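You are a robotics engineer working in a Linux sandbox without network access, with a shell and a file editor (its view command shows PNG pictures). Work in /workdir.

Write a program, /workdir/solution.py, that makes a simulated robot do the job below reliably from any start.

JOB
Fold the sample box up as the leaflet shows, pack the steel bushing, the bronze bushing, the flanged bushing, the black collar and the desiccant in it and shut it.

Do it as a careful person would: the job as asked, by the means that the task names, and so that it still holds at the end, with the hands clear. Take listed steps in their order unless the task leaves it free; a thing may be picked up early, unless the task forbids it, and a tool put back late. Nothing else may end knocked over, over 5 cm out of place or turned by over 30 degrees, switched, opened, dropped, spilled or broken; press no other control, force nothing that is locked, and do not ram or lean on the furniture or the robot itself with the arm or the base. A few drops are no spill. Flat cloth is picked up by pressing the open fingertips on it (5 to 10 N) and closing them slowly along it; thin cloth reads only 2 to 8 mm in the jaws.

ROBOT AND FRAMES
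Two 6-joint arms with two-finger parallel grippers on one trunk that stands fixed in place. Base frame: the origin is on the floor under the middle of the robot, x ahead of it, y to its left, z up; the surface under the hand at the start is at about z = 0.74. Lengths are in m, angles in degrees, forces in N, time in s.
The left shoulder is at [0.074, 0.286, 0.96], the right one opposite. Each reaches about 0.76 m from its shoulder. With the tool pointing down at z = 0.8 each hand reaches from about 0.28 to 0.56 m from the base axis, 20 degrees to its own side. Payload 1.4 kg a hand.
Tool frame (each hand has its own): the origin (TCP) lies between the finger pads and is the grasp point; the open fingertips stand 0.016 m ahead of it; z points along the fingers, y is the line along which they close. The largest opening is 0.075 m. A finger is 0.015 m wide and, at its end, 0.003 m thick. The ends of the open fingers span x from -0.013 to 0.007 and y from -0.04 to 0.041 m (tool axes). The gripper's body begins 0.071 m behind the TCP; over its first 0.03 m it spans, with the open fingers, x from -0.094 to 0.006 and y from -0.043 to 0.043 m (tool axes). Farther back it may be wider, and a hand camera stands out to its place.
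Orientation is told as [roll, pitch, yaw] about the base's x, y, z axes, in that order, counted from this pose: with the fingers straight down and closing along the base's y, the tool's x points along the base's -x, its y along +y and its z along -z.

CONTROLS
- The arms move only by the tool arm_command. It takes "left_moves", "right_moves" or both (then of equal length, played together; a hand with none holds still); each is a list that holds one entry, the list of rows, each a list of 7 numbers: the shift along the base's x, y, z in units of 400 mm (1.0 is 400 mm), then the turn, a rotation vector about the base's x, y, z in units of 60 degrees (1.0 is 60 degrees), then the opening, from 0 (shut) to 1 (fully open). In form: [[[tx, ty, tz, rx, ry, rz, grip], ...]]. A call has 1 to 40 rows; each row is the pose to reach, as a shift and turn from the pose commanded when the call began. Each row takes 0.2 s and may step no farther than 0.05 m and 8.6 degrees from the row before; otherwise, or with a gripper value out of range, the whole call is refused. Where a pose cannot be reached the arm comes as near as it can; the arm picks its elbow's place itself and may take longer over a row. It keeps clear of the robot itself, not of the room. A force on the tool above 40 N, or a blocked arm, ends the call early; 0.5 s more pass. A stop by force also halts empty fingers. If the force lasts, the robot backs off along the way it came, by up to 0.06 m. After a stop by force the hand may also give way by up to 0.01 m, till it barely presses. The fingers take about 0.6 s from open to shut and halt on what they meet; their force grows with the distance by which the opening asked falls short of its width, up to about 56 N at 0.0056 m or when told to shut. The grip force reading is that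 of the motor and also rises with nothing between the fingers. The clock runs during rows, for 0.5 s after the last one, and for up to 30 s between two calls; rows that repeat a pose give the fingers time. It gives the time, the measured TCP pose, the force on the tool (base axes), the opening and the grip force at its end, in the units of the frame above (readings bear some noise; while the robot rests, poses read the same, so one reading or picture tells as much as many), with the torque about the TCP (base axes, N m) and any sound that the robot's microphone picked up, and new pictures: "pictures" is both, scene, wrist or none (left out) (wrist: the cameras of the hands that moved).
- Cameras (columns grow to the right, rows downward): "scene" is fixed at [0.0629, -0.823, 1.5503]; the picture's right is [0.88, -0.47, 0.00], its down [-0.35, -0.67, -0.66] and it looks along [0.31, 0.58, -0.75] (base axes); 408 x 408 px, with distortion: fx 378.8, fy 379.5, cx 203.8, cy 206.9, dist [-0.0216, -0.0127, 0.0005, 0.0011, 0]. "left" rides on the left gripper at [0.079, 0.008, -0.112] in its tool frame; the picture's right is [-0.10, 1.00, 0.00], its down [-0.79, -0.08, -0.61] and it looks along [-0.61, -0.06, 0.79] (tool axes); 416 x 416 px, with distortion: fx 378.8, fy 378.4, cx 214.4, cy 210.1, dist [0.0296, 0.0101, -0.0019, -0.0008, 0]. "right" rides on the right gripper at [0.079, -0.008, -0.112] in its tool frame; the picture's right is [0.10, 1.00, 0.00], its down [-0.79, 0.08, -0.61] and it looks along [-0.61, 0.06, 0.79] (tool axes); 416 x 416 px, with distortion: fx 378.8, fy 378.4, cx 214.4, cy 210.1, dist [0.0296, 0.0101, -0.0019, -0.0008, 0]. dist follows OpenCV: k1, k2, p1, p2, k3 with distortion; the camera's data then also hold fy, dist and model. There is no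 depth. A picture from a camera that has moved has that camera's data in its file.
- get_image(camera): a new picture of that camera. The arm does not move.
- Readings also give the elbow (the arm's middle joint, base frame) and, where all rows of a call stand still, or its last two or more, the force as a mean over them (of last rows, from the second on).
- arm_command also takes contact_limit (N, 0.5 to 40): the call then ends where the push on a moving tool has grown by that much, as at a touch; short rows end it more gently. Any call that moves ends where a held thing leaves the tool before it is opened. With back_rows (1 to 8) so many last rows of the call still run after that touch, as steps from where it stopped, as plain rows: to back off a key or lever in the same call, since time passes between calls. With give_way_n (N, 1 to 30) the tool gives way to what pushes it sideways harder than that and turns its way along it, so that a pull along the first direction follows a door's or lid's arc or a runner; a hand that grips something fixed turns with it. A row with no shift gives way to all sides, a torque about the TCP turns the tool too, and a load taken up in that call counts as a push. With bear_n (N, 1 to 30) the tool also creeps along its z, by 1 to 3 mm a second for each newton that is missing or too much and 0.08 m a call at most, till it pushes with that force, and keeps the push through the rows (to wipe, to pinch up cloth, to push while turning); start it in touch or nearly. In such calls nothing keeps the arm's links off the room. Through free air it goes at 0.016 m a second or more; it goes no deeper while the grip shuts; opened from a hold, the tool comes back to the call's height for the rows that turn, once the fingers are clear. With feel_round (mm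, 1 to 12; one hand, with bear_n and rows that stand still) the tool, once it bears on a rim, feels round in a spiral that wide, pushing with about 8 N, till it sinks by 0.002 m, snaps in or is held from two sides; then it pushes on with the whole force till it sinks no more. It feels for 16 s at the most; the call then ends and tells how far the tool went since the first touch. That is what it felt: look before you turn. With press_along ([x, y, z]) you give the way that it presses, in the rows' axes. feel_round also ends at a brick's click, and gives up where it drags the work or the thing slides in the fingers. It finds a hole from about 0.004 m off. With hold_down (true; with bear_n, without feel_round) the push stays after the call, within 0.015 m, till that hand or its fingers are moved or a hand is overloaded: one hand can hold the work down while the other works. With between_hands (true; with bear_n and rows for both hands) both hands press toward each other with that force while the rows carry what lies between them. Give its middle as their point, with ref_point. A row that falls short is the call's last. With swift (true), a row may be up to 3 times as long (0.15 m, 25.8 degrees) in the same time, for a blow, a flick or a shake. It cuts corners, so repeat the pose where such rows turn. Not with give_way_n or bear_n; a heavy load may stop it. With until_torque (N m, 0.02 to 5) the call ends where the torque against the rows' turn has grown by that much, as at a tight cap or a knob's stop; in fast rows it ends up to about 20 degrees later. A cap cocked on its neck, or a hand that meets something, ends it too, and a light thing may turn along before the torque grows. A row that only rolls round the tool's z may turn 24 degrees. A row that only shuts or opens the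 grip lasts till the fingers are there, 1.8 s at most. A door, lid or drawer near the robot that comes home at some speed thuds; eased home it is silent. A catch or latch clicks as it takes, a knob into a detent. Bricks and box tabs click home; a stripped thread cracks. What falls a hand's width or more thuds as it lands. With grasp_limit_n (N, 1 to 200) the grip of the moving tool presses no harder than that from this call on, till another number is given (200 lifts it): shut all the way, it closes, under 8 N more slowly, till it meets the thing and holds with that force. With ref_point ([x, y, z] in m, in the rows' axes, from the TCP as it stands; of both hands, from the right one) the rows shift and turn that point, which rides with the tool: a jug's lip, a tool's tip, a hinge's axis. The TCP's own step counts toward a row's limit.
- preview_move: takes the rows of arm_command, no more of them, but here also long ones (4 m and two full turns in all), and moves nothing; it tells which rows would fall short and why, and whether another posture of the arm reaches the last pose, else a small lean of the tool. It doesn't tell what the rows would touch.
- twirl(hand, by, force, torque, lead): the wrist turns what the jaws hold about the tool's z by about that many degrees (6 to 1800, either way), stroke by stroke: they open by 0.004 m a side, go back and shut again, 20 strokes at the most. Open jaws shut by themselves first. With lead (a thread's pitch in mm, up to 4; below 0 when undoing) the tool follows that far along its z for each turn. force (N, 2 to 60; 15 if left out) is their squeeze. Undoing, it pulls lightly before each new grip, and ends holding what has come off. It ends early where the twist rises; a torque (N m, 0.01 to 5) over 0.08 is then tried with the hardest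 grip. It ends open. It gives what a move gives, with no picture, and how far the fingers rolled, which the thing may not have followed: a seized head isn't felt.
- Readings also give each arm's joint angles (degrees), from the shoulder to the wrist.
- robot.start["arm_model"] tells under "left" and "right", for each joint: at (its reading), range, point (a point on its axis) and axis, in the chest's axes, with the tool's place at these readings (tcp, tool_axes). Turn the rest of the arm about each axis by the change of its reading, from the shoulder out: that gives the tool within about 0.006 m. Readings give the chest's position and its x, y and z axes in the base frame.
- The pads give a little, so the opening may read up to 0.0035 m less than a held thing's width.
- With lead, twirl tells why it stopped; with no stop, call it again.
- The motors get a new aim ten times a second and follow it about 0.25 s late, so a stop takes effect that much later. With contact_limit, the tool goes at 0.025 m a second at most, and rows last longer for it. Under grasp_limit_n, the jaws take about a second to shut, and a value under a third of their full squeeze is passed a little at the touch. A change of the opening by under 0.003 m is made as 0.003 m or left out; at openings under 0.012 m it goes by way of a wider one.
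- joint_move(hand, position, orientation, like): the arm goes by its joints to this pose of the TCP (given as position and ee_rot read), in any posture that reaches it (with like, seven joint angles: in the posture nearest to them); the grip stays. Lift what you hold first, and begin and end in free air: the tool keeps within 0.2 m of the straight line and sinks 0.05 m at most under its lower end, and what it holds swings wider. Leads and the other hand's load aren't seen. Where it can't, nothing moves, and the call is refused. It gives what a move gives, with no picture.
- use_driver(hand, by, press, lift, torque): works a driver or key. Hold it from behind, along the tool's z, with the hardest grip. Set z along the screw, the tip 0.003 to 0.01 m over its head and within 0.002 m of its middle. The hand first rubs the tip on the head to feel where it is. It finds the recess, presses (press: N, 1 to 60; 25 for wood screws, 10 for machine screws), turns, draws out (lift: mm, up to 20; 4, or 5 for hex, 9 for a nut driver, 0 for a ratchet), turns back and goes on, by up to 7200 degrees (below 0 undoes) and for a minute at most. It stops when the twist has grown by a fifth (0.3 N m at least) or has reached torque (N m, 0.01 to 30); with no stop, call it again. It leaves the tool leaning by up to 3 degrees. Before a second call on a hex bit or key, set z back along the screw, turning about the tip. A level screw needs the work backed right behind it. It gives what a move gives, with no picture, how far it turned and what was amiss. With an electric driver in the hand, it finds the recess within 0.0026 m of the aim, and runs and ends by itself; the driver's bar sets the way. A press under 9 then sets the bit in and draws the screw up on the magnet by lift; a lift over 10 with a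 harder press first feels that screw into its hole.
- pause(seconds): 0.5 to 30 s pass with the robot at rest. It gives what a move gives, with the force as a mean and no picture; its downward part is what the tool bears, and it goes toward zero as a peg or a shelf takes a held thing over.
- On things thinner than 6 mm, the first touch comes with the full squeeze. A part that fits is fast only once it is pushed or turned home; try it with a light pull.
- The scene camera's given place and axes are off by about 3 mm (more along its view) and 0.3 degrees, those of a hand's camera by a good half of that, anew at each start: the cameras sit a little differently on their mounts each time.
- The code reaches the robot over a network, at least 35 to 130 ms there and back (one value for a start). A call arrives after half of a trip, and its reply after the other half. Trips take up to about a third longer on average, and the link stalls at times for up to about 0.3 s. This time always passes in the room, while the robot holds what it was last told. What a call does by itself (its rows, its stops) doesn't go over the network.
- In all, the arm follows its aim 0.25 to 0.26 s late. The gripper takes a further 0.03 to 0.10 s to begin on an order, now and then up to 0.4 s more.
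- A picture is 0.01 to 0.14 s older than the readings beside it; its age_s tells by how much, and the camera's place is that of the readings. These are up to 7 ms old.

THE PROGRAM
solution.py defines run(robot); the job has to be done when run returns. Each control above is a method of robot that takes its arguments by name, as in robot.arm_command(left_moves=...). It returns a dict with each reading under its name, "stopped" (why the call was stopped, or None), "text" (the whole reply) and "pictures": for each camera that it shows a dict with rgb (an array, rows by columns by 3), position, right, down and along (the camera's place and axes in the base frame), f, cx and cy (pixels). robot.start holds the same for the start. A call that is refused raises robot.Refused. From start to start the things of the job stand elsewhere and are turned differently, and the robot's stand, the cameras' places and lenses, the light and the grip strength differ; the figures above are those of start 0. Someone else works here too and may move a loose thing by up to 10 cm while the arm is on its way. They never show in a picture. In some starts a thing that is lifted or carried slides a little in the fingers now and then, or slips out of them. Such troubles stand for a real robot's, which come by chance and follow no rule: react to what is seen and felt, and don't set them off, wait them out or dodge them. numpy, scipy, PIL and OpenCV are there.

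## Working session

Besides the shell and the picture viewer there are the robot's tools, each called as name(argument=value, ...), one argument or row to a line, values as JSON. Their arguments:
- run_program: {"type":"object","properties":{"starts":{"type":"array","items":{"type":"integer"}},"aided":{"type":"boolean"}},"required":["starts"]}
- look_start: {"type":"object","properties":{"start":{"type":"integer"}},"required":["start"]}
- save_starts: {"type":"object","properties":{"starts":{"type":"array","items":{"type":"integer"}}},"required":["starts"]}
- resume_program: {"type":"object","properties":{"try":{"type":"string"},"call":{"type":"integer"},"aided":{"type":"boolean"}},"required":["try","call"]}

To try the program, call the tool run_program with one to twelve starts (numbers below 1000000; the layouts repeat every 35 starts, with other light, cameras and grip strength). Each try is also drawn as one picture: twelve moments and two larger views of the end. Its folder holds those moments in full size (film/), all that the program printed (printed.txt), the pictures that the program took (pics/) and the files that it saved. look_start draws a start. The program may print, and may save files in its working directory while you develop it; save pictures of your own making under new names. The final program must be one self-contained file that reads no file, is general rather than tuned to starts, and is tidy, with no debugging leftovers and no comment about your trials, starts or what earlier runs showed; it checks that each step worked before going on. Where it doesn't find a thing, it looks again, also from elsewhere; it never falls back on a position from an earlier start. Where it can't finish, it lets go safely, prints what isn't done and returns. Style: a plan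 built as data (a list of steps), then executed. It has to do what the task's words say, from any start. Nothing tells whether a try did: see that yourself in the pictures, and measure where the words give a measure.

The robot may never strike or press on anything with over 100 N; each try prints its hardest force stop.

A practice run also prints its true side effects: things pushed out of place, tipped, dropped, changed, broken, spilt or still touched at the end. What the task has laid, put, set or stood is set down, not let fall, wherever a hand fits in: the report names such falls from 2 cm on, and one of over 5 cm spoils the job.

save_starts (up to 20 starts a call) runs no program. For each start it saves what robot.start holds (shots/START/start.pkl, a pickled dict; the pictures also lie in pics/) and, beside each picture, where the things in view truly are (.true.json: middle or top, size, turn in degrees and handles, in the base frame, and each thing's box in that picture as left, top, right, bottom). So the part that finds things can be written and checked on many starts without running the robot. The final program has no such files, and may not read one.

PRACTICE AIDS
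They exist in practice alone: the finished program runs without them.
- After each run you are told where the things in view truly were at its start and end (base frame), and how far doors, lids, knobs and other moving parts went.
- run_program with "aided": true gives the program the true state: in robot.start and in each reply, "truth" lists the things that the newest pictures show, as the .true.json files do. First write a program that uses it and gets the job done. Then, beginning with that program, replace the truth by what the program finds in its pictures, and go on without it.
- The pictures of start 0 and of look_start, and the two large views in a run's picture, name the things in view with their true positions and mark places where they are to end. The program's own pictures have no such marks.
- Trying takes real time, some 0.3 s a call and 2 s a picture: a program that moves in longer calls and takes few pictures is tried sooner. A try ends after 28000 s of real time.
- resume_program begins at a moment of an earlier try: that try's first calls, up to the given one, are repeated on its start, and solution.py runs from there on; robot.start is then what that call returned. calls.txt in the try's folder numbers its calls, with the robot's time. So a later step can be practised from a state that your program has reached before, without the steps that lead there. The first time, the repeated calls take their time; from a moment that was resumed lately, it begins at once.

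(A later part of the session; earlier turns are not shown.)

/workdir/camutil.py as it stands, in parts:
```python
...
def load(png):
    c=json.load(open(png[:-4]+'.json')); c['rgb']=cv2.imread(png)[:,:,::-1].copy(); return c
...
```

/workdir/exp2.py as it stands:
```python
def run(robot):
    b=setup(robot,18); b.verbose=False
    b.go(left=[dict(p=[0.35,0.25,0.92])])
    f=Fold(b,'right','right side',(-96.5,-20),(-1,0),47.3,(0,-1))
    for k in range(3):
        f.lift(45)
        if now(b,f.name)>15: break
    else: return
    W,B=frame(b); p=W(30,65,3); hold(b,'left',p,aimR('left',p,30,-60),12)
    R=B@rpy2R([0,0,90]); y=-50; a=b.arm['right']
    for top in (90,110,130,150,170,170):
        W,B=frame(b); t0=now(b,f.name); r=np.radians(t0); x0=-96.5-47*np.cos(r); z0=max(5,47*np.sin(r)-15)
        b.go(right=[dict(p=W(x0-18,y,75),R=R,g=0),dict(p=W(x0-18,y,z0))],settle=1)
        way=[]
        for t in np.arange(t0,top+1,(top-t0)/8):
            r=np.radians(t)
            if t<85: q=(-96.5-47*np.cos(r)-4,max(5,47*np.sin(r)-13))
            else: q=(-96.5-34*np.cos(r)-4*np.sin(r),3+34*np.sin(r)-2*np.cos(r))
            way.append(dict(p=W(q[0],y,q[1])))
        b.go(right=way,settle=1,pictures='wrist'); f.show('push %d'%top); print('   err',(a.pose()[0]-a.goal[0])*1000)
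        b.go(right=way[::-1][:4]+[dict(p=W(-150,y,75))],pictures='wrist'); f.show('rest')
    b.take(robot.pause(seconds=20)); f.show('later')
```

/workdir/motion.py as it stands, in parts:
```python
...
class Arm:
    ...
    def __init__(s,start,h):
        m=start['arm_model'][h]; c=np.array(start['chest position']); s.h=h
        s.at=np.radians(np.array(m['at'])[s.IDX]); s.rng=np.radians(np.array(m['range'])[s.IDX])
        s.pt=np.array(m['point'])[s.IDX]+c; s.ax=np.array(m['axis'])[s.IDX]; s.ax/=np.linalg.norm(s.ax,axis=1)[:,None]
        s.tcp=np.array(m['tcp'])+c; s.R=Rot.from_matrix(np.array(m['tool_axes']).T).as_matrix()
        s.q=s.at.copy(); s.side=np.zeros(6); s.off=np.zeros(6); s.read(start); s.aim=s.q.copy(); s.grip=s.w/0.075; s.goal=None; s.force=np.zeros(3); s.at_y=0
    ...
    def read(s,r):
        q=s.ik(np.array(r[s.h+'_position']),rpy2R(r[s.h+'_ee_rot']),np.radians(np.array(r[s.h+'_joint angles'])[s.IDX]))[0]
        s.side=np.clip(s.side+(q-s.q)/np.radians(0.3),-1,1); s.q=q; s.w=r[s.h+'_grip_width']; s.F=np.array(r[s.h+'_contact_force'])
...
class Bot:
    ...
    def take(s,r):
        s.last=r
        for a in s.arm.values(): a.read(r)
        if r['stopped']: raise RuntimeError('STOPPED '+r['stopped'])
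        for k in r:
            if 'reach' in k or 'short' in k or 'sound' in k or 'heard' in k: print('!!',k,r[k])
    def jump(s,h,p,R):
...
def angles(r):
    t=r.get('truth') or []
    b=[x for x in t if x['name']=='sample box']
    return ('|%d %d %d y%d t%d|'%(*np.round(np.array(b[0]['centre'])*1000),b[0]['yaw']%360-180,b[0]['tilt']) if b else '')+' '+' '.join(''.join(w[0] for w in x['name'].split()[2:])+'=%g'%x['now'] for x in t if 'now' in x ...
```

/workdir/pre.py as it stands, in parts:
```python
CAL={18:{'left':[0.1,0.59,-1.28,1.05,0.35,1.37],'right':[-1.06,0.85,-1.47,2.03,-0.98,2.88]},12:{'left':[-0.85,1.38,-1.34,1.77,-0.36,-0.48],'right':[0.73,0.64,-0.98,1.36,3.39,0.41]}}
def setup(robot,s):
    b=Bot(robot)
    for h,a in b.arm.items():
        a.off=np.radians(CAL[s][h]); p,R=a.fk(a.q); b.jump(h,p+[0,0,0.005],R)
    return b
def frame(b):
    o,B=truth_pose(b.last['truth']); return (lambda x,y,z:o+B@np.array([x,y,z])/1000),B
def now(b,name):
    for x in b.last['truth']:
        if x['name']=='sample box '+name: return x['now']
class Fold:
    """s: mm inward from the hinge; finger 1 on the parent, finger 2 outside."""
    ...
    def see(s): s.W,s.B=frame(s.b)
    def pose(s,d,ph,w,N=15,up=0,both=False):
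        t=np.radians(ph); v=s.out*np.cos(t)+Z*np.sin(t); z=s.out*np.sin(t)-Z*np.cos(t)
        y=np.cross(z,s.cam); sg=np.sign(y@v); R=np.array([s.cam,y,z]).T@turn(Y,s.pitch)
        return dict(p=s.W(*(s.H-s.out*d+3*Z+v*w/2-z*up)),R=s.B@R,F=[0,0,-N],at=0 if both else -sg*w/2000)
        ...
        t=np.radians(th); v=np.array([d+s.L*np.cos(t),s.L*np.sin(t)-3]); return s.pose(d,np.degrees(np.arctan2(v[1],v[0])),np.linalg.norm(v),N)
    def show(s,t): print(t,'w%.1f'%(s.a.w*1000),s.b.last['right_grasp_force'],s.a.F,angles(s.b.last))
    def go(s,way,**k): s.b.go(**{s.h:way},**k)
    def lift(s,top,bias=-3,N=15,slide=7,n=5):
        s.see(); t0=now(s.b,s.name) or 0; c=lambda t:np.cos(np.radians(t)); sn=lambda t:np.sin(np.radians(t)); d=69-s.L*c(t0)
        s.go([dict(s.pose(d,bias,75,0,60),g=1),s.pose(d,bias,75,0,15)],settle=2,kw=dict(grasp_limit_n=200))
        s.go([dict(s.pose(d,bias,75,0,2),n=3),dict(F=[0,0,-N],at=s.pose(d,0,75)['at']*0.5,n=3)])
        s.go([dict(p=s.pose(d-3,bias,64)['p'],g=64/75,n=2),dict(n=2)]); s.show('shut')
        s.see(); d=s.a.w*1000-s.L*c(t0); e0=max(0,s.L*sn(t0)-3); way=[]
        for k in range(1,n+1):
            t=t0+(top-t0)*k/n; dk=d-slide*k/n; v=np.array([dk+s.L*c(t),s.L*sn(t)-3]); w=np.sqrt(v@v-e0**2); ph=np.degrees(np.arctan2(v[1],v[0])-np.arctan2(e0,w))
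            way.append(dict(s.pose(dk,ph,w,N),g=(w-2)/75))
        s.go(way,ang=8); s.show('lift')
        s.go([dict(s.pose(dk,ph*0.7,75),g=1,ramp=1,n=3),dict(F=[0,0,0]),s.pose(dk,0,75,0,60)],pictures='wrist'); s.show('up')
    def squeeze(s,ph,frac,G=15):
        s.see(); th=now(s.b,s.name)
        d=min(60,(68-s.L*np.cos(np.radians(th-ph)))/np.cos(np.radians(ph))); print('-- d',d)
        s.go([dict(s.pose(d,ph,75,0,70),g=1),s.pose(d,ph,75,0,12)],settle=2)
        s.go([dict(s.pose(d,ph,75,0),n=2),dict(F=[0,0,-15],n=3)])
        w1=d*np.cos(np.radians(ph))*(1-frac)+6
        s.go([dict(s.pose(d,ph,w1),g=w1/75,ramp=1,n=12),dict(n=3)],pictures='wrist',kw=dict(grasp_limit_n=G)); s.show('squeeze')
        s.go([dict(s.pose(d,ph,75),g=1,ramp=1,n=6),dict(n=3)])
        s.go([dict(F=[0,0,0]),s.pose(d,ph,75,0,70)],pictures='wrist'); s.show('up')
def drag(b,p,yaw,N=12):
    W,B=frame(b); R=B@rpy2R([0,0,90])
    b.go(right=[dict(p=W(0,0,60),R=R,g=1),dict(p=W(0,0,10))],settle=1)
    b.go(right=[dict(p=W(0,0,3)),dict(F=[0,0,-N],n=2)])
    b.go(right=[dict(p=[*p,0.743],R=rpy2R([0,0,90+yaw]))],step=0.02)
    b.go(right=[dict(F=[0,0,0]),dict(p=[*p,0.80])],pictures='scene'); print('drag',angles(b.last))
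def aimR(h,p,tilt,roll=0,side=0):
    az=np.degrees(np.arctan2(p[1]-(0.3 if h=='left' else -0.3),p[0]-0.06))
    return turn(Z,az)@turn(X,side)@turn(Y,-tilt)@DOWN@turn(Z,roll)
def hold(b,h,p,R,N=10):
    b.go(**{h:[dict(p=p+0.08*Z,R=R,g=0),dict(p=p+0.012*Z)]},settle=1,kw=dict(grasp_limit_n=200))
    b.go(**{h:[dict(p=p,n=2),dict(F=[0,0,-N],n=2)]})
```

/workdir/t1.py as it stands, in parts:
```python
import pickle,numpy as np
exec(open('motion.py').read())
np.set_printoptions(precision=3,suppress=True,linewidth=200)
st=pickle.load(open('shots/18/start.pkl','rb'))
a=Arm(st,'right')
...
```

View /workdir/v/a.png

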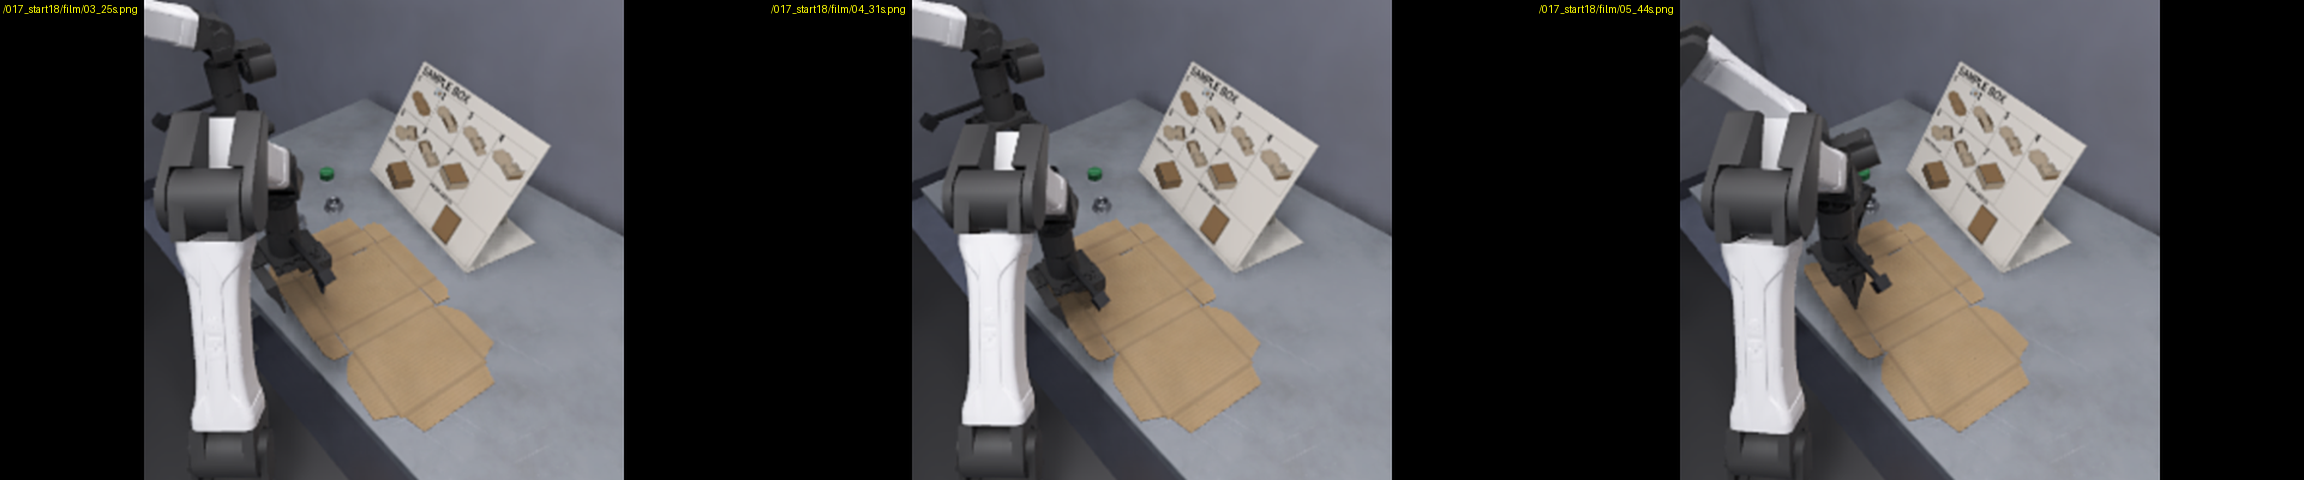

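```bash
cd /workdir && python3 - <<'EOF'
s=open('exp2.py').read()
s=s.replace("W,B=frame(b); p=W(30,65,3); hold(b,'left',p,aimR('left',p,30,-60),12)","W,B=frame(b); b.go(right=[dict(p=W(-150,-120,100))]); p=W(10,110,3); hold(b,'left',p,aimR('left',p,35,-45),12)")
s=s.replace("y=-50;","y=-70;").replace("for k in range(3)","for k in range(4)").replace("(90,110,130,150,170,170)","(90,115,140,170,170)")
open('exp2.py','w').write(s)
s=open('motion.py').read()
s=s.replace("if 'reach' in k or 'short' in k or 'sound' in k or 'heard' in k: print('!!',k,r[k])","if 'reach' in k: raise RuntimeError(k+r[k])\n            if 'sound' in k or 'heard' in k: print('!!',k,r[k])")
open('motion.py','w').write(s)
s=open('pre.py').read()
s+='''
def guard(f):
    def run(robot):
        try: f(robot)
        except RuntimeError as e: print('ERR',str(e)[:250])
    return run
'''
open('pre.py','w').write(s)
EOF
cat > mk.sh <<'EOF'
cat motion.py pre.py $1 > solution.py; echo 'run=guard(run)' >> solution.py
EOF
sh mk.sh exp2.py
```

```text
(no output)
```

run_program(
  starts=[18],
  aided=true,
)

```text
start 18: the program ran to its end; ended at 12 s after 9 calls; force stops 1, the hardest at 40 N; side effects: ship box is still touched; ship box right side is still touched; picture: runs/018_start18/film.png
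truly, at the start (base frame, m): sample box middle [0.44, -0.05, 0.741], turned 172.0 degrees; steel bushing middle [0.452, 0.182, 0.75], turned -140.0 degrees; sample box inside top [0.439, -0.052, 0.743], turned 172.0 degrees; bronze bushing middle [0.378, 0.263, 0.75], turned -98.0 degrees; flanged bushing middle [0.555, 0.176, 0.75], turned 108.0 degrees; black collar middle [0.534, 0.37, 0.748], turned 83.0 degrees; desiccant middle [0.618, 0.286, 0.75], turned -32.0 degrees; sample box right side middle [0.321, -0.034, 0.741], turned to 0.0 degrees (shut 90.0, open 0.0); sample box right front ear middle [0.336, 0.073, 0.741], turned to -0.0 degrees (shut 90.0, open 0.0); sample box right back ear middle [0.306, -0.137, 0.741], turned to 0.0 degrees (shut 90.0, open 0.0); sample box inner wall middle [0.461, 0.107, 0.741], turned to 0.0 degrees (shut 90.0, open 0.0); sample box front wall middle [0.454, 0.054, 0.741], turned to -0.0 degrees (shut 90.0, open 0.0); sample box wall top middle [0.458, 0.081, 0.741], turned to -0.0 degrees (shut 90.0, open 0.0); sample box back wall middle [0.425, -0.154, 0.741], turned to -0.0 degrees (shut 90.0, open 0.0); sample box right lid wing middle [0.302, -0.241, 0.741], turned to 0.0 degrees (shut 90.0, open 0.0); sample box lid middle [0.411, -0.253, 0.741], turned to 0.0 degrees (shut 90.0, open 0.0)
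truly, at the end (base frame, m): sample box middle [0.437, -0.049, 0.741], turned 172.0 degrees; steel bushing middle [0.452, 0.182, 0.75], turned -140.0 degrees; sample box inside top [0.437, -0.051, 0.743], turned 172.0 degrees; bronze bushing middle [0.378, 0.263, 0.75], turned -98.0 degrees; flanged bushing middle [0.555, 0.176, 0.75], turned 108.0 degrees; black collar middle [0.534, 0.37, 0.748], turned 83.0 degrees; desiccant middle [0.618, 0.286, 0.75], turned -32.0 degrees; sample box right side middle [0.318, -0.033, 0.743], turned to 3.5 degrees (shut 90.0, open 0.0); sample box right back ear middle [0.304, -0.137, 0.743], turned to 0.2 degrees (shut 90.0, open 0.0); sample box right front ear middle [0.333, 0.073, 0.743], turned to -0.0 degrees (shut 90.0, open 0.0); sample box back wall middle [0.422, -0.154, 0.742], turned to 0.1 degrees (shut 90.0, open 0.0); sample box front wall middle [0.451, 0.055, 0.742], turned to 0.3 degrees (shut 90.0, open 0.0); sample box right lid wing middle [0.299, -0.241, 0.742], turned to 0.0 degrees (shut 90.0, open 0.0); sample box wall top middle [0.455, 0.082, 0.742], turned to -0.0 degrees (shut 90.0, open 0.0); sample box lid middle [0.409, -0.253, 0.742], turned to -0.1 degrees (shut 90.0, open 0.0); sample box inner wall middle [0.459, 0.108, 0.742], turned to -0.0 degrees (shut 90.0, open 0.0)
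truly, parts that move: sample box right side turns from 90 (shut) to 0 (open) degrees: 0 at the start, 0 to 3.6 on the way, 3.5 at the end; sample box right front ear turns from 90 (shut) to 0 (open) degrees: -0 at the start, -0 to -0 on the way, -0 at the end; sample box right back ear turns from 90 (shut) to 0 (open) degrees: 0 at the start, 0 to 0.2 on the way, 0.2 at the end; sample box inner wall turns from 90 (shut) to 0 (open) degrees: 0 at the start, 0 to 0 on the way, -0 at the end; sample box front wall turns from 90 (shut) to 0 (open) degrees: -0 at the start, -0 to 0.3 on the way, 0.3 at the end; sample box wall top turns from 90 (shut) to 0 (open) degrees: -0 at the start, -0 to -0 on the way, -0 at the end; sample box back wall turns from 90 (shut) to 0 (open) degrees: -0 at the start, -0 to 0.1 on the way, 0.1 at the end; sample box right lid wing turns from 90 (shut) to 0 (open) degrees: 0 at the start, 0 to 0 on the way, 0 at the end
shut w64.7 4.8 [-4.4 -2.  19. ] |436 -49 741 y-8 t0| 
ERR STOPPED stopped in row 2 (right hand): the force on the tool passed its limit at 40 N (the readings are from after the stop); the commanded pose is now the measured one
```

```bash
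cd /workdir && python3 - <<'EOF'
s=open('pre.py').read()
a=s.index("    def lift(");b=s.index("    def squeeze")
s=s[:a]+'''    def lift(s,top,bias=-3,N=12,G=15,H=5,trace=False):
        s.see(); t0=now(s.b,s.name) or 0; c=lambda t:np.cos(np.radians(t)); sn=lambda t:np.sin(np.radians(t)); d=69-s.L*c(t0)
        s.go([dict(s.pose(d,bias,75,0,60),g=1),s.pose(d,bias,75,0,15)],settle=2)
        s.go([dict(s.pose(d,bias,75,0,2),n=3),dict(F=[0,0,-N],at=s.pose(d,0,75)['at']*0.5,n=3)])
        F=-N*Z-H*(s.B@s.out)
        s.go([dict(p=s.pose(d,bias,68)['p'],g=0,F=F,n=2),dict(n=4)],kw=dict(grasp_limit_n=G)); s.show('shut')
        s.see(); d=s.a.w*1000-s.L*c(t0); e0=max(0,s.L*sn(t0)-3); way=[]; n=int((top-t0)/4)
        for k in range(1,n+1):
            t=t0+(top-t0)*k/n; v=np.array([d+s.L*c(t),s.L*sn(t)-3]); w=np.sqrt(v@v-e0**2); ph=np.degrees(np.arctan2(v[1],v[0])-np.arctan2(e0,w))
            way.append(dict(s.pose(d,ph,w,N),F=F))
            if trace:
                s.go(way[-1:]); p,R=s.a.pose(); s.show('t%d w%.1f'%(t,w)+str((p-s.a.goal[0])@s.B*1000)+str(Rot.from_matrix(R@s.a.goal[1].T).as_rotvec(degrees=True)@s.B))
        if not trace: s.go(way); s.show('lift')
        s.go([dict(s.pose(d,ph*0.7,75),g=1,ramp=1,n=4),dict(F=[0,0,0],n=2),s.pose(d,0,75,0,60)],pictures='wrist'); s.show('up')
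'''+s[b:]
open('pre.py','w').write(s)
s=open('exp2.py').read()
s=s.replace("f.lift(45)","f.lift(45,trace=k==0)")
open('exp2.py','w').write(s)
EOF
sh mk.sh exp2.py
```

```text
(no output)
```

run_program(
  starts=[18],
  aided=true,
)

```text
start 18: the program ran to its end; ended at 55 s after 39 calls; force stops 0; side effects: ship box is still touched; ship box right side is still touched; picture: runs/019_start18/film.png
truly, at the start (base frame, m): sample box middle [0.44, -0.05, 0.741], turned 172.0 degrees; steel bushing middle [0.452, 0.182, 0.75], turned -140.0 degrees; sample box inside top [0.439, -0.052, 0.743], turned 172.0 degrees; bronze bushing middle [0.378, 0.263, 0.75], turned -98.0 degrees; flanged bushing middle [0.555, 0.176, 0.75], turned 108.0 degrees; black collar middle [0.534, 0.37, 0.748], turned 83.0 degrees; desiccant middle [0.618, 0.286, 0.75], turned -32.0 degrees; sample box right side middle [0.321, -0.034, 0.741], turned to 0.0 degrees (shut 90.0, open 0.0); sample box right front ear middle [0.336, 0.073, 0.741], turned to -0.0 degrees (shut 90.0, open 0.0); sample box right back ear middle [0.306, -0.137, 0.741], turned to 0.0 degrees (shut 90.0, open 0.0); sample box inner wall middle [0.461, 0.107, 0.741], turned to 0.0 degrees (shut 90.0, open 0.0); sample box front wall middle [0.454, 0.054, 0.741], turned to -0.0 degrees (shut 90.0, open 0.0); sample box wall top middle [0.458, 0.081, 0.741], turned to -0.0 degrees (shut 90.0, open 0.0); sample box back wall middle [0.425, -0.154, 0.741], turned to -0.0 degrees (shut 90.0, open 0.0); sample box right lid wing middle [0.302, -0.241, 0.741], turned to 0.0 degrees (shut 90.0, open 0.0); sample box lid middle [0.411, -0.253, 0.741], turned to 0.0 degrees (shut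 90.0, open 0.0)
truly, at the end (base frame, m): sample box middle [0.473, -0.043, 0.741], turned 173.0 degrees; steel bushing middle [0.452, 0.182, 0.75], turned -140.0 degrees; sample box inside top [0.472, -0.044, 0.743], turned 173.0 degrees; bronze bushing middle [0.378, 0.263, 0.75], turned -98.0 degrees; flanged bushing middle [0.555, 0.176, 0.75], turned 108.0 degrees; black collar middle [0.534, 0.37, 0.748], turned 83.0 degrees; desiccant middle [0.618, 0.286, 0.75], turned -32.0 degrees; sample box right side middle [0.353, -0.027, 0.741], turned to 0.1 degrees (shut 90.0, open 0.0); sample box right back ear middle [0.34, -0.131, 0.742], turned to 0.3 degrees (shut 90.0, open 0.0); sample box right front ear middle [0.367, 0.079, 0.742], turned to 0.3 degrees (shut 90.0, open 0.0); sample box back wall middle [0.459, -0.147, 0.741], turned to 0.1 degrees (shut 90.0, open 0.0); sample box front wall middle [0.486, 0.062, 0.742], turned to 0.2 degrees (shut 90.0, open 0.0); sample box right lid wing middle [0.337, -0.235, 0.742], turned to 0.1 degrees (shut 90.0, open 0.0); sample box wall top middle [0.489, 0.089, 0.742], turned to -0.0 degrees (shut 90.0, open 0.0); sample box lid middle [0.446, -0.246, 0.742], turned to -0.0 degrees (shut 90.0, open 0.0); sample box inner wall middle [0.493, 0.115, 0.742], turned to -0.0 degrees (shut 90.0, open 0.0)
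truly, parts that move: sample box right side turns from 90 (shut) to 0 (open) degrees: 0 at the start, 0 to 9.3 on the way, 0.1 at the end; sample box right front ear turns from 90 (shut) to 0 (open) degrees: -0 at the start, -0 to 0.3 on the way, 0.3 at the end; sample box right back ear turns from 90 (shut) to 0 (open) degrees: 0 at the start, 0 to 0.3 on the way, 0.3 at the end; sample box inner wall turns from 90 (shut) to 0 (open) degrees: 0 at the start, 0 to 0 on the way, -0 at the end; sample box front wall turns from 90 (shut) to 0 (open) degrees: -0 at the start, -0 to 0.4 on the way, 0.2 at the end; sample box wall top turns from 90 (shut) to 0 (open) degrees: -0 at the start, -0 to -0 on the way, -0 at the end; sample box back wall turns from 90 (shut) to 0 (open) degrees: -0 at the start, -0 to 0.1 on the way, 0.1 at the end; sample box right lid wing turns from 90 (shut) to 0 (open) degrees: 0 at the start, 0 to 0.1 on the way, 0.1 at the end
shut w64.4 13.7 [-8.  -1.5 15.7] |438 -49 741 y-8 t0| 
t4 w64.3[ 5.   0.4 -0.7][-0.3 -0.9  0.1] w59.3 9.0 [-6.2 -1.3 12.1] |445 -49 741 y-8 t0| rs=2.4
t8 w64.0[ 4.9 -0.1 -1.1][-0.1 -1.3  0.1] w57.7 9.8 [-8.2 -1.7 13.3] |445 -49 741 y-8 t0| rs=5.9
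t12 w63.7[ 5.2 -0.2 -1.5][-0.3 -1.7  0.2] w57.7 9.0 [-7.9 -1.4 13.5] |445 -49 741 y-8 t0| rs=9.3
t16 w63.3[ 6.8  0.3 -1.9][-0.1 -1.3  0.3] w51.1 0.2 [-4.7 -2.5 11.7] |449 -49 741 y-8 t0| rs=4.1
t20 w62.9[17.3  1.  -5.1][ 0.5 -3.1  1. ] w23.0 0.1 [-5.5 -2.6 12.1] |447 -48 741 y-8 t0| 
t24 w62.4[22.   1.3 -7.9][ 0.7 -4.5  1.2] w9.7 0.1 [-5.1 -2.7 10.8] |446 -47 741 y-8 t0| 
t28 w61.8[ 24.6   2.  -10.6][ 1.  -5.4  1.4] w0.0 38.1 [-5.7 -3.  10.3] |443 -46 741 y-7 t0| 
t32 w61.2[ 24.1   1.7 -12.1][ 1.  -5.2  1.3] w0.0 38.4 [-4.9 -3.8 10. ] |443 -46 741 y-7 t0| 
t36 w60.5[ 23.3   1.7 -13.6][ 1.1 -5.4  1.4] w0.0 38.8 [-5.  -2.3 10.2] |443 -46 741 y-7 t0| 
t40 w59.8[ 22.5   1.2 -15.5][ 1.3 -5.1  1.5] w0.0 38.3 [-6.8 -3.4 10.6] |443 -46 741 y-7 t0| 
t45 w59.0[ 21.7   0.9 -17. ][ 1.1 -4.9  1.6] w0.0 38.9 [-7.  -4.5 10.2] |443 -46 741 y-7 t0| 
up w74.9 0.1 [ 2.   2.5 -0.5] |444 -47 741 y-7 t0| 
shut w63.6 12.9 [-8.2 -2.1 14.8] |443 -46 741 y-7 t0| 
lift w30.0 0.0 [-6.6 -2.8 11.9] |460 -45 741 y-8 t0| 
up w74.9 0.0 [4.1 3.7 0. ] |459 -45 741 y-7 t0| 
shut w64.7 12.8 [-7.8 -1.5 14.9] |458 -45 741 y-7 t0| 
lift w29.3 0.0 [-8.1 -3.6 11.8] |475 -43 741 y-7 t0| 
up w74.9 0.0 [ 3.3  2.6 -0.5] |474 -43 741 y-7 t0| 
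shut w64.4 12.6 [-9.1 -2.5 14.6] |473 -43 741 y-7 t0| 
ERR UNREACHABLE right [366.3 -49.1 758.2] 13
```

```bash
cd /workdir && sed -n 26,34p runs/017_start18/calls.txt; python3 - <<'EOF'
import pickle
st=pickle.load(open('shots/18/start.pkl','rb'))
s=open('pre.py').read()
s=s.replace("def setup(robot,s):\n","MODEL18=%r\ndef setup(robot,s):\n    if 'arm_model' not in robot.start: robot.start['arm_model']=MODEL18; print('no model')\n"%st['arm_model'])
open('pre.py','w').write(s)
s=open('exp2.py').read()
a=s.index("    for k in range(4)");b=s.index("    W,B=frame(b); b.go(right")
s=s[:a]+s[b:]
s=s.replace("b.go(left=[dict(p=[0.35,0.25,0.92])])","b.go(left=[dict(p=[0.35,0.25,0.92])],pictures='both')")
open('exp3.py','w').write(s)
EOF
sh mk.sh exp3.py
```

```text
26 38.4 s arm_command
27 39.7 s arm_command
28 41.3 s arm_command
29 42.0 s arm_command
30 44.4 s arm_command
31 45.2 s arm_command
32 46.9 s arm_command
33 48.3 s arm_command
34 49.1 s arm_command
```

```bash
cd /workdir && ls runs/017_start18/pics | grep png | head -8; sed -n 20,26p runs/017_start18/calls.txt
```

```text
000_left.png
000_right.png
000_scene.png
012_right.png
020_right.png
029_right.png
038_right.png
039_right.png
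20 27.8 s arm_command
21 29.5 s arm_command
22 30.9 s arm_command
23 32.6 s arm_command
24 34.8 s arm_command
25 37.6 s arm_command
26 38.4 s arm_command
```

resume_program(
  try="017_start18",
  call=24,
  aided=true,
)

```text
start 18: the program ran to its end; ended at 101 s after 33 calls; force stops 0; side effects: ship box front is still touched; picture: runs/020_start18/film.png
truly, at the start (base frame, m): sample box middle [0.44, -0.05, 0.741], turned 172.0 degrees; steel bushing middle [0.452, 0.182, 0.75], turned -140.0 degrees; sample box inside top [0.439, -0.052, 0.743], turned 172.0 degrees; bronze bushing middle [0.378, 0.263, 0.75], turned -98.0 degrees; flanged bushing middle [0.555, 0.176, 0.75], turned 108.0 degrees; black collar middle [0.534, 0.37, 0.748], turned 83.0 degrees; desiccant middle [0.618, 0.286, 0.75], turned -32.0 degrees; sample box right side middle [0.321, -0.034, 0.741], turned to 0.0 degrees (shut 90.0, open 0.0); sample box right front ear middle [0.336, 0.073, 0.741], turned to -0.0 degrees (shut 90.0, open 0.0); sample box right back ear middle [0.306, -0.137, 0.741], turned to 0.0 degrees (shut 90.0, open 0.0); sample box inner wall middle [0.461, 0.107, 0.741], turned to 0.0 degrees (shut 90.0, open 0.0); sample box front wall middle [0.454, 0.054, 0.741], turned to -0.0 degrees (shut 90.0, open 0.0); sample box wall top middle [0.458, 0.081, 0.741], turned to -0.0 degrees (shut 90.0, open 0.0); sample box back wall middle [0.425, -0.154, 0.741], turned to -0.0 degrees (shut 90.0, open 0.0); sample box right lid wing middle [0.302, -0.241, 0.741], turned to 0.0 degrees (shut 90.0, open 0.0); sample box lid middle [0.411, -0.253, 0.741], turned to 0.0 degrees (shut 90.0, open 0.0)
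truly, at the end (base frame, m): sample box middle [0.469, -0.053, 0.742], turned -175.0 degrees; steel bushing middle [0.452, 0.182, 0.75], turned -140.0 degrees; sample box inside top [0.469, -0.055, 0.743], turned -175.0 degrees; bronze bushing middle [0.378, 0.263, 0.75], turned -98.0 degrees; flanged bushing middle [0.555, 0.176, 0.75], turned 108.0 degrees; desiccant middle [0.618, 0.286, 0.75], turned -32.0 degrees; sample box front wall middle [0.46, 0.052, 0.741], turned to 0.0 degrees (shut 90.0, open 0.0); sample box wall top middle [0.457, 0.078, 0.741], turned to 0.3 degrees (shut 90.0, open 0.0); sample box inner wall middle [0.455, 0.105, 0.742], turned to -0.0 degrees (shut 90.0, open 0.0); sample box right back ear middle [0.36, -0.168, 0.75], turned to 0.1 degrees (shut 90.0, open 0.0); sample box right side middle [0.351, -0.064, 0.75], turned to 19.8 degrees (shut 90.0, open 0.0); sample box right front ear middle [0.341, 0.043, 0.75], turned to 1.1 degrees (shut 90.0, open 0.0); sample box left front ear middle [0.579, 0.064, 0.742], turned to 1.3 degrees (shut 90.0, open 0.0); sample box left side middle [0.589, -0.043, 0.742], turned to 0.1 degrees (shut 90.0, open 0.0); sample box right lid wing middle [0.378, -0.271, 0.742], turned to 0.1 degrees (shut 90.0, open 0.0); sample box back wall middle [0.478, -0.158, 0.742], turned to -0.2 degrees (shut 90.0, open 0.0)
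truly, parts that move: sample box right side turns from 90 (shut) to 0 (open) degrees: 0 at the start, 0 to 47.7 on the way, 19.8 at the end; sample box right front ear turns from 90 (shut) to 0 (open) degrees: -0 at the start, -0.1 to 1.1 on the way, 1.1 at the end; sample box right back ear turns from 90 (shut) to 0 (open) degrees: 0 at the start, 0 to 0.1 on the way, 0.1 at the end; sample box inner wall turns from 90 (shut) to 0 (open) degrees: 0 at the start, 0 to 0 on the way, -0 at the end; sample box front wall turns from 90 (shut) to 0 (open) degrees: -0 at the start, -0 to 3.3 on the way, 0 at the end; sample box wall top turns from 90 (shut) to 0 (open) degrees: -0 at the start, -0.1 to 0.3 on the way, 0.3 at the end; sample box back wall turns from 90 (shut) to 0 (open) degrees: -0 at the start, -1.3 to 0.2 on the way, -0.2 at the end; sample box right lid wing turns from 90 (shut) to 0 (open) degrees: 0 at the start, 0 to 0.1 on the way, 0.1 at the end
push 90 w0.0 40.9 [-4.5 -0.8 -3.9] |452 -53 746 y-3 t3| fw=3.3 rs=37.3 rfe=1 lfe=3.2 bw=-1.3
   err [-13.4  -8.7  -1.4]
rest w0.0 41.2 [2.7 2.5 0.5] |452 -53 742 y-3 t0| rs=19.8 rfe=1.1 lfe=1.1
push 115 w0.0 41.3 [-0.2  0.4 -1.5] |455 -54 742 y-1 t0| rs=20.2 rfe=1.1 lfe=1.1
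   err [1.4 0.6 0.5]
rest w0.0 41.5 [ 2.5  1.5 -0.3] |455 -54 742 y-1 t0| rs=20.2 rfe=1.1 lfe=1.1
push 140 w0.0 40.9 [-3.5 -1.9  0. ] |457 -54 742 y-1 t0| rs=20.1 rfe=1.1 lfe=1.1
   err [-0.   0.9 -0.9]
rest w0.0 41.0 [2.6 2.  0.1] |457 -54 742 y-1 t0| rs=20.1 rfe=1.1 lfe=1.1
push 170 w0.0 41.4 [ 1.8  1.6 -2.7] |460 -54 742 y1 t0| rs=19.9 rfe=1.1 lfe=1.3
   err [ 0.7  2.4 -0.6]
rest w0.0 40.7 [ 2.4  2.1 -0.8] |460 -54 742 y1 t0| rs=19.9 rfe=1.1 lfe=1.3
push 170 w0.0 40.7 [ 3.4  3.5 -2.2] |469 -53 742 y5 t0| rs=19.9 rfe=1.1 lfe=1.3
   err [-5.2 -2.8 -3.1]
rest w0.0 40.9 [ 3.1  1.4 -0.7] |469 -53 742 y5 t0| rs=19.9 rfe=1.1 lfe=1.3
later w0.0 40.8 [ 1.9  2.  -1. ] |469 -53 742 y5 t0| rs=19.8 rfe=1.1 lfe=1.3
```

```bash
cd /workdir
python3 - <<'EOF'
s=open('pre.py').read()
a=s.index("    def lift(");b=s.index("def drag")
s=s[:a]+'''    def wfor(s,th,d,ph):
        if th-ph<90: return (s.L*c(th)+d)*c(ph)+(s.L*sn(th)-3)*sn(ph)
        return (d*sn(th)+3*c(th)+1.5)/sn(th-ph)
    def stage(s,phmax,target,N=15,G=12):
        s.see(); t0=now(s.b,s.name) or 0
        ph0=-3 if t0<20 else min(phmax,np.degrees(np.arcsin(max(0,s.L*sn(t0)-18)/75)))
        d=min(58,(69-s.wfor(t0,0,ph0))/c(ph0))
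        s.go([dict(s.pose(d,0,75,0,60),g=1),s.pose(d,ph0,75,0,15)],settle=2)
        s.go([dict(s.pose(d,ph0,75,0,2),n=3),dict(F=[0,0,-N],at=s.pose(d,0,75)['at']*(0.5 if ph0<0 else 1),n=3)])
        w0=s.wfor(t0,d,ph0); wend=s.wfor(target,d,phmax); e0=max(0,(s.L*sn(t0)-3)*c(ph0)-(d+s.L*c(t0))*sn(ph0))
        s.go([dict(p=s.pose(d,ph0,w0)['p'],g=max(0,wend-1)/75,n=3),dict(n=2)],kw=dict(grasp_limit_n=G)); s.show('shut %.0f d%.0f'%(w0,d))
        way=[]
        for t in np.arange(t0+4,180,4):
            v=np.array([d+s.L*c(t),s.L*sn(t)-3]); w=np.sqrt(v@v-e0**2); ph=np.degrees(np.arctan2(v[1],v[0])-np.arctan2(e0,w))
            if ph>phmax: break
            way.append(s.pose(d,ph,w,N)); wl=w
        if way: s.go(way); s.show('lift %.0f w%.0f'%(t,wl))
        for k in range(6):
            w=s.a.w*1000; s.go([dict(s.pose(d,phmax,w,N),n=2)])
            if w-s.a.w*1000<1: break
        s.show('end w%.0f'%wend)
        s.go([dict(s.pose(d,phmax*0.8,75),g=1,ramp=1,n=5),dict(F=[0,0,0],n=2),s.pose(d,0,75,0,60)],pictures='wrist'); s.show('up')
c=lambda t:np.cos(np.radians(t)); sn=lambda t:np.sin(np.radians(t))
'''+s[b:]
s=s.replace("def show(s,t): print(t,'w%.1f'%(s.a.w*1000),s.b.last['right_grasp_force'],s.a.F,angles(s.b.last))","def show(s,t): print(t,':w%.1f'%(s.a.w*1000),s.b.last[s.h+'_grasp_force'],'%.0f'%s.a.F[2],angles(s.b.last))")
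s=s.replace("abs(x['now'])>0.4","abs(x['now'])>1.5")
open('pre.py','w').write(s)
s=open('motion.py').read()
s=s.replace("abs(x['now'])>0.4","abs(x['now'])>1.5").replace("('|%d %d %d y%d t%d|'%(*np.round(np.array(b[0]['centre'])*1000),b[0]['yaw']%360-180,b[0]['tilt'])","('|%d %d %d %d|'%(*np.round(np.array(b[0]['centre'][:2])*1000),b[0]['yaw']%360-180,b[0]['tilt'])")
open('motion.py','w').write(s)
EOF
cat > exp2.py <<'EOF'
def run(robot):
    b=setup(robot,18); b.verbose=False
    b.go(left=[dict(p=[0.3,0.35,0.92])])
    f=Fold(b,'right','right side',(-96.5,-40),(-1,0),47.3,(0,-1))
    tg=120
    for k in range(9):
        t0=now(b,f.name)
        f.stage(16 if t0<5 else 28,tg if t0>25 else 70)
        if now(b,f.name)>55: tg+=25
        if tg>175: break
    b.take(robot.pause(seconds=20)); f.show('later')
EOF
sh mk.sh exp2.py
```

```text
(no output)
```

run_program(
  starts=[18],
  aided=true,
)

```text
start 18: the program ran to its end; ended at 147 s after 84 calls; force stops 0; side effects: none; picture: runs/021_start18/film.png
truly, at the start (base frame, m): sample box middle [0.44, -0.05, 0.741], turned 172.0 degrees; steel bushing middle [0.452, 0.182, 0.75], turned -140.0 degrees; sample box inside top [0.439, -0.052, 0.743], turned 172.0 degrees; bronze bushing middle [0.378, 0.263, 0.75], turned -98.0 degrees; flanged bushing middle [0.555, 0.176, 0.75], turned 108.0 degrees; black collar middle [0.534, 0.37, 0.748], turned 83.0 degrees; desiccant middle [0.618, 0.286, 0.75], turned -32.0 degrees; sample box right side middle [0.321, -0.034, 0.741], turned to 0.0 degrees (shut 90.0, open 0.0); sample box right front ear middle [0.336, 0.073, 0.741], turned to -0.0 degrees (shut 90.0, open 0.0); sample box right back ear middle [0.306, -0.137, 0.741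], turned to 0.0 degrees (shut 90.0, open 0.0); sample box inner wall middle [0.461, 0.107, 0.741], turned to 0.0 degrees (shut 90.0, open 0.0); sample box front wall middle [0.454, 0.054, 0.741], turned to -0.0 degrees (shut 90.0, open 0.0); sample box wall top middle [0.458, 0.081, 0.741], turned to -0.0 degrees (shut 90.0, open 0.0); sample box back wall middle [0.425, -0.154, 0.741], turned to -0.0 degrees (shut 90.0, open 0.0); sample box right lid wing middle [0.302, -0.241, 0.741], turned to 0.0 degrees (shut 90.0, open 0.0); sample box lid middle [0.411, -0.253, 0.741], turned to 0.0 degrees (shut 90.0, open 0.0)
truly, at the end (base frame, m): sample box middle [0.502, -0.06, 0.741], turned 170.0 degrees; steel bushing middle [0.452, 0.182, 0.75], turned -140.0 degrees; sample box inside top [0.501, -0.062, 0.743], turned 170.0 degrees; bronze bushing middle [0.378, 0.263, 0.75], turned -98.0 degrees; flanged bushing middle [0.555, 0.176, 0.75], turned 108.0 degrees; black collar middle [0.534, 0.37, 0.748], turned 83.0 degrees; desiccant middle [0.618, 0.286, 0.75], turned -32.0 degrees; sample box right side middle [0.387, -0.039, 0.754], turned to 30.6 degrees (shut 90.0, open 0.0); sample box right back ear middle [0.368, -0.142, 0.753], turned to 0.1 degrees (shut 90.0, open 0.0); sample box back wall middle [0.483, -0.164, 0.741], turned to 0.0 degrees (shut 90.0, open 0.0); sample box right front ear middle [0.406, 0.067, 0.753], turned to -0.0 degrees (shut 90.0, open 0.0); sample box right lid wing middle [0.356, -0.245, 0.742], turned to 0.0 degrees (shut 90.0, open 0.0); sample box front wall middle [0.521, 0.043, 0.742], turned to 0.2 degrees (shut 90.0, open 0.0); sample box lid middle [0.464, -0.262, 0.741], turned to -0.0 degrees (shut 90.0, open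 0.0); sample box wall top middle [0.526, 0.07, 0.742], turned to -0.0 degrees (shut 90.0, open 0.0); sample box inner wall middle [0.53, 0.096, 0.742], turned to -0.0 degrees (shut 90.0, open 0.0)
truly, parts that move: sample box right side turns from 90 (shut) to 0 (open) degrees: 0 at the start, 0 to 60.3 on the way, 30.6 at the end; sample box right front ear turns from 90 (shut) to 0 (open) degrees: -0 at the start, -0 to -0 on the way, -0 at the end; sample box right back ear turns from 90 (shut) to 0 (open) degrees: 0 at the start, 0 to 0.1 on the way, 0.1 at the end; sample box inner wall turns from 90 (shut) to 0 (open) degrees: 0 at the start, 0 to 0 on the way, -0 at the end; sample box front wall turns from 90 (shut) to 0 (open) degrees: -0 at the start, -0 to 0.4 on the way, 0.2 at the end; sample box wall top turns from 90 (shut) to 0 (open) degrees: -0 at the start, -0 to -0 on the way, -0 at the end; sample box back wall turns from 90 (shut) to 0 (open) degrees: -0 at the start, -0 to 0.3 on the way, 0 at the end; sample box right lid wing turns from 90 (shut) to 0 (open) degrees: 0 at the start, 0 to 0 on the way, 0 at the end
shut 69 d22 :w67.1 11.4 19 |437 -50 -8 0| 
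lift 28 w67 :w64.4 7.1 15 |437 -50 -8 0| rs=22.3
end w48 :w48.0 0.1 16 |436 -49 -8 0| rs=8
up :w74.5 0.1 -1 |437 -49 -8 0| rs=8
shut 69 d22 :w64.4 14.3 18 |434 -49 -8 0| rs=8.2
lift 56 w61 :w53.0 3.8 15 |436 -49 -8 0| rs=47.6
end w54 :w52.6 2.5 16 |436 -49 -8 0| rs=49.6
up :w74.9 0.1 0 |437 -50 -8 0| rs=20.8
shut 69 d25 :w65.1 7.2 18 |436 -49 -8 0| rs=21.7
lift 65 w60 :w55.8 0.2 16 |436 -49 -8 0| rs=56.2
end w56 :w55.8 0.0 15 |436 -49 -8 0| rs=58.1
up :w74.9 0.1 0 |437 -49 -8 0| rs=26.3
shut 69 d26 :w65.1 7.4 18 |436 -49 -8 0| rs=27.3
lift 70 w58 :w43.3 5.0 15 |443 -50 -8 0| rs=53.4
end w22 :w41.0 14.9 15 |444 -50 -8 0| rs=54.8
up :w74.9 0.1 -1 |447 -51 -8 0| rs=27.7
shut 69 d26 :w67.1 8.1 17 |446 -51 -8 0| rs=28.1
lift 72 w58 :w47.6 4.4 15 |450 -51 -8 0| rs=59.8
end w23 :w40.6 13.7 15 |455 -52 -9 0| rs=56
up :w74.9 0.2 -0 |458 -53 -9 0| rs=29
shut 69 d26 :w65.9 8.0 18 |457 -52 -9 0| rs=30.7
lift 69 w59 :w43.7 4.9 13 |464 -53 -9 0| rs=56.9
end w23 :w40.6 12.3 16 |466 -54 -9 0| rs=56.6
up :w74.9 0.1 -0 |469 -55 -9 0| rs=30.2
shut 69 d27 :w62.4 8.1 17 |469 -55 -9 0| rs=32.3
lift 70 w59 :w44.1 4.0 14 |474 -55 -9 0| rs=57
end w23 :w40.2 7.8 15 |476 -55 -9 0| rs=58.2
up :w74.9 0.1 -1 |479 -57 -9 0| rs=30.2
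shut 69 d27 :w62.8 7.9 17 |478 -57 -9 0| rs=32.1
lift 70 w59 :w44.5 5.1 14 |483 -57 -10 0| rs=57.2
end w23 :w40.6 7.7 16 |486 -57 -10 0| rs=57.3
up :w74.9 0.1 -1 |488 -59 -10 0| rs=30.2
shut 69 d27 :w64.4 7.8 17 |488 -58 -10 0| rs=32.1
lift 70 w59 :w46.0 3.6 14 |492 -59 -10 0| rs=60.3
end w23 :w40.6 9.8 17 |500 -59 -11 0| rs=56.2
up :w74.9 0.0 -0 |502 -60 -10 0| rs=30.6
later :w74.9 0.0 -1 |502 -60 -10 0| rs=30.6
```

```bash
cd /workdir
python3 - <<'EOF'
s=open('pre.py').read()
a=s.index("c=lambda t:np.cos")
s=s[:a]+'''    def free(s,x,z,ph): return dict(s.pose(0,ph,0,0),p=s.W(*(s.H+s.out*x+z*Z)))
    def pinch(s,phmax,G=25):
        s.see(); t0=now(s.b,s.name); h=min(24,s.L*sn(t0)-5); way=[]
        def at(t): w=max(0,h*c(t)/sn(t))+3/sn(t); return s.free(s.L*c(t)-w/2,s.L*sn(t)-h,0),w
        w0,w=at(t0); g=min(75,w+20)/75
        s.go([dict(w0,p=w0['p']+0.05*Z,g=g),dict(w0,p=w0['p']+0.012*Z)],settle=2)
        s.go([dict(w0,n=2)],settle=1)
        s.go([dict(g=0,n=5)],kw=dict(grasp_limit_n=G)); s.show('shut h%.0f w%.0f'%(h,w))
        s.go([dict(at(t)[0],n=2) for t in np.linspace(t0,90,6)[1:]]+[dict(n=2)],pictures='wrist'); s.show('rise')
        r=s.L-h-2
        s.go([s.free(-r*sn(p),r*c(p),p) for p in np.linspace(0,phmax,7)[1:]]); s.show('roll')
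        s.go([s.free(-r*sn(p),r*c(p),p) for p in np.linspace(phmax,-5,4)[1:]])
        s.go([dict(g=0.6,n=3),s.free(0,70,0)],pictures='wrist'); s.show('up')
'''+s[a:]
open('pre.py','w').write(s)
EOF
cat > exp2.py <<'EOF'
def run(robot):
    b=setup(robot,18); b.verbose=False
    b.go(left=[dict(p=[0.3,0.35,0.92])])
    f=Fold(b,'right','right side',(-96.5,-40),(-1,0),47.3,(0,-1))
    f.stage(16,70); f.stage(28,70)
    f.pinch(25)
    if now(b,f.name)<45: return
    for tg in (130,145,160,175): f.stage(25,tg)
    b.take(robot.pause(seconds=20)); f.show('later')
EOF
sh mk.sh exp2.py
```

```text
(no output)
```

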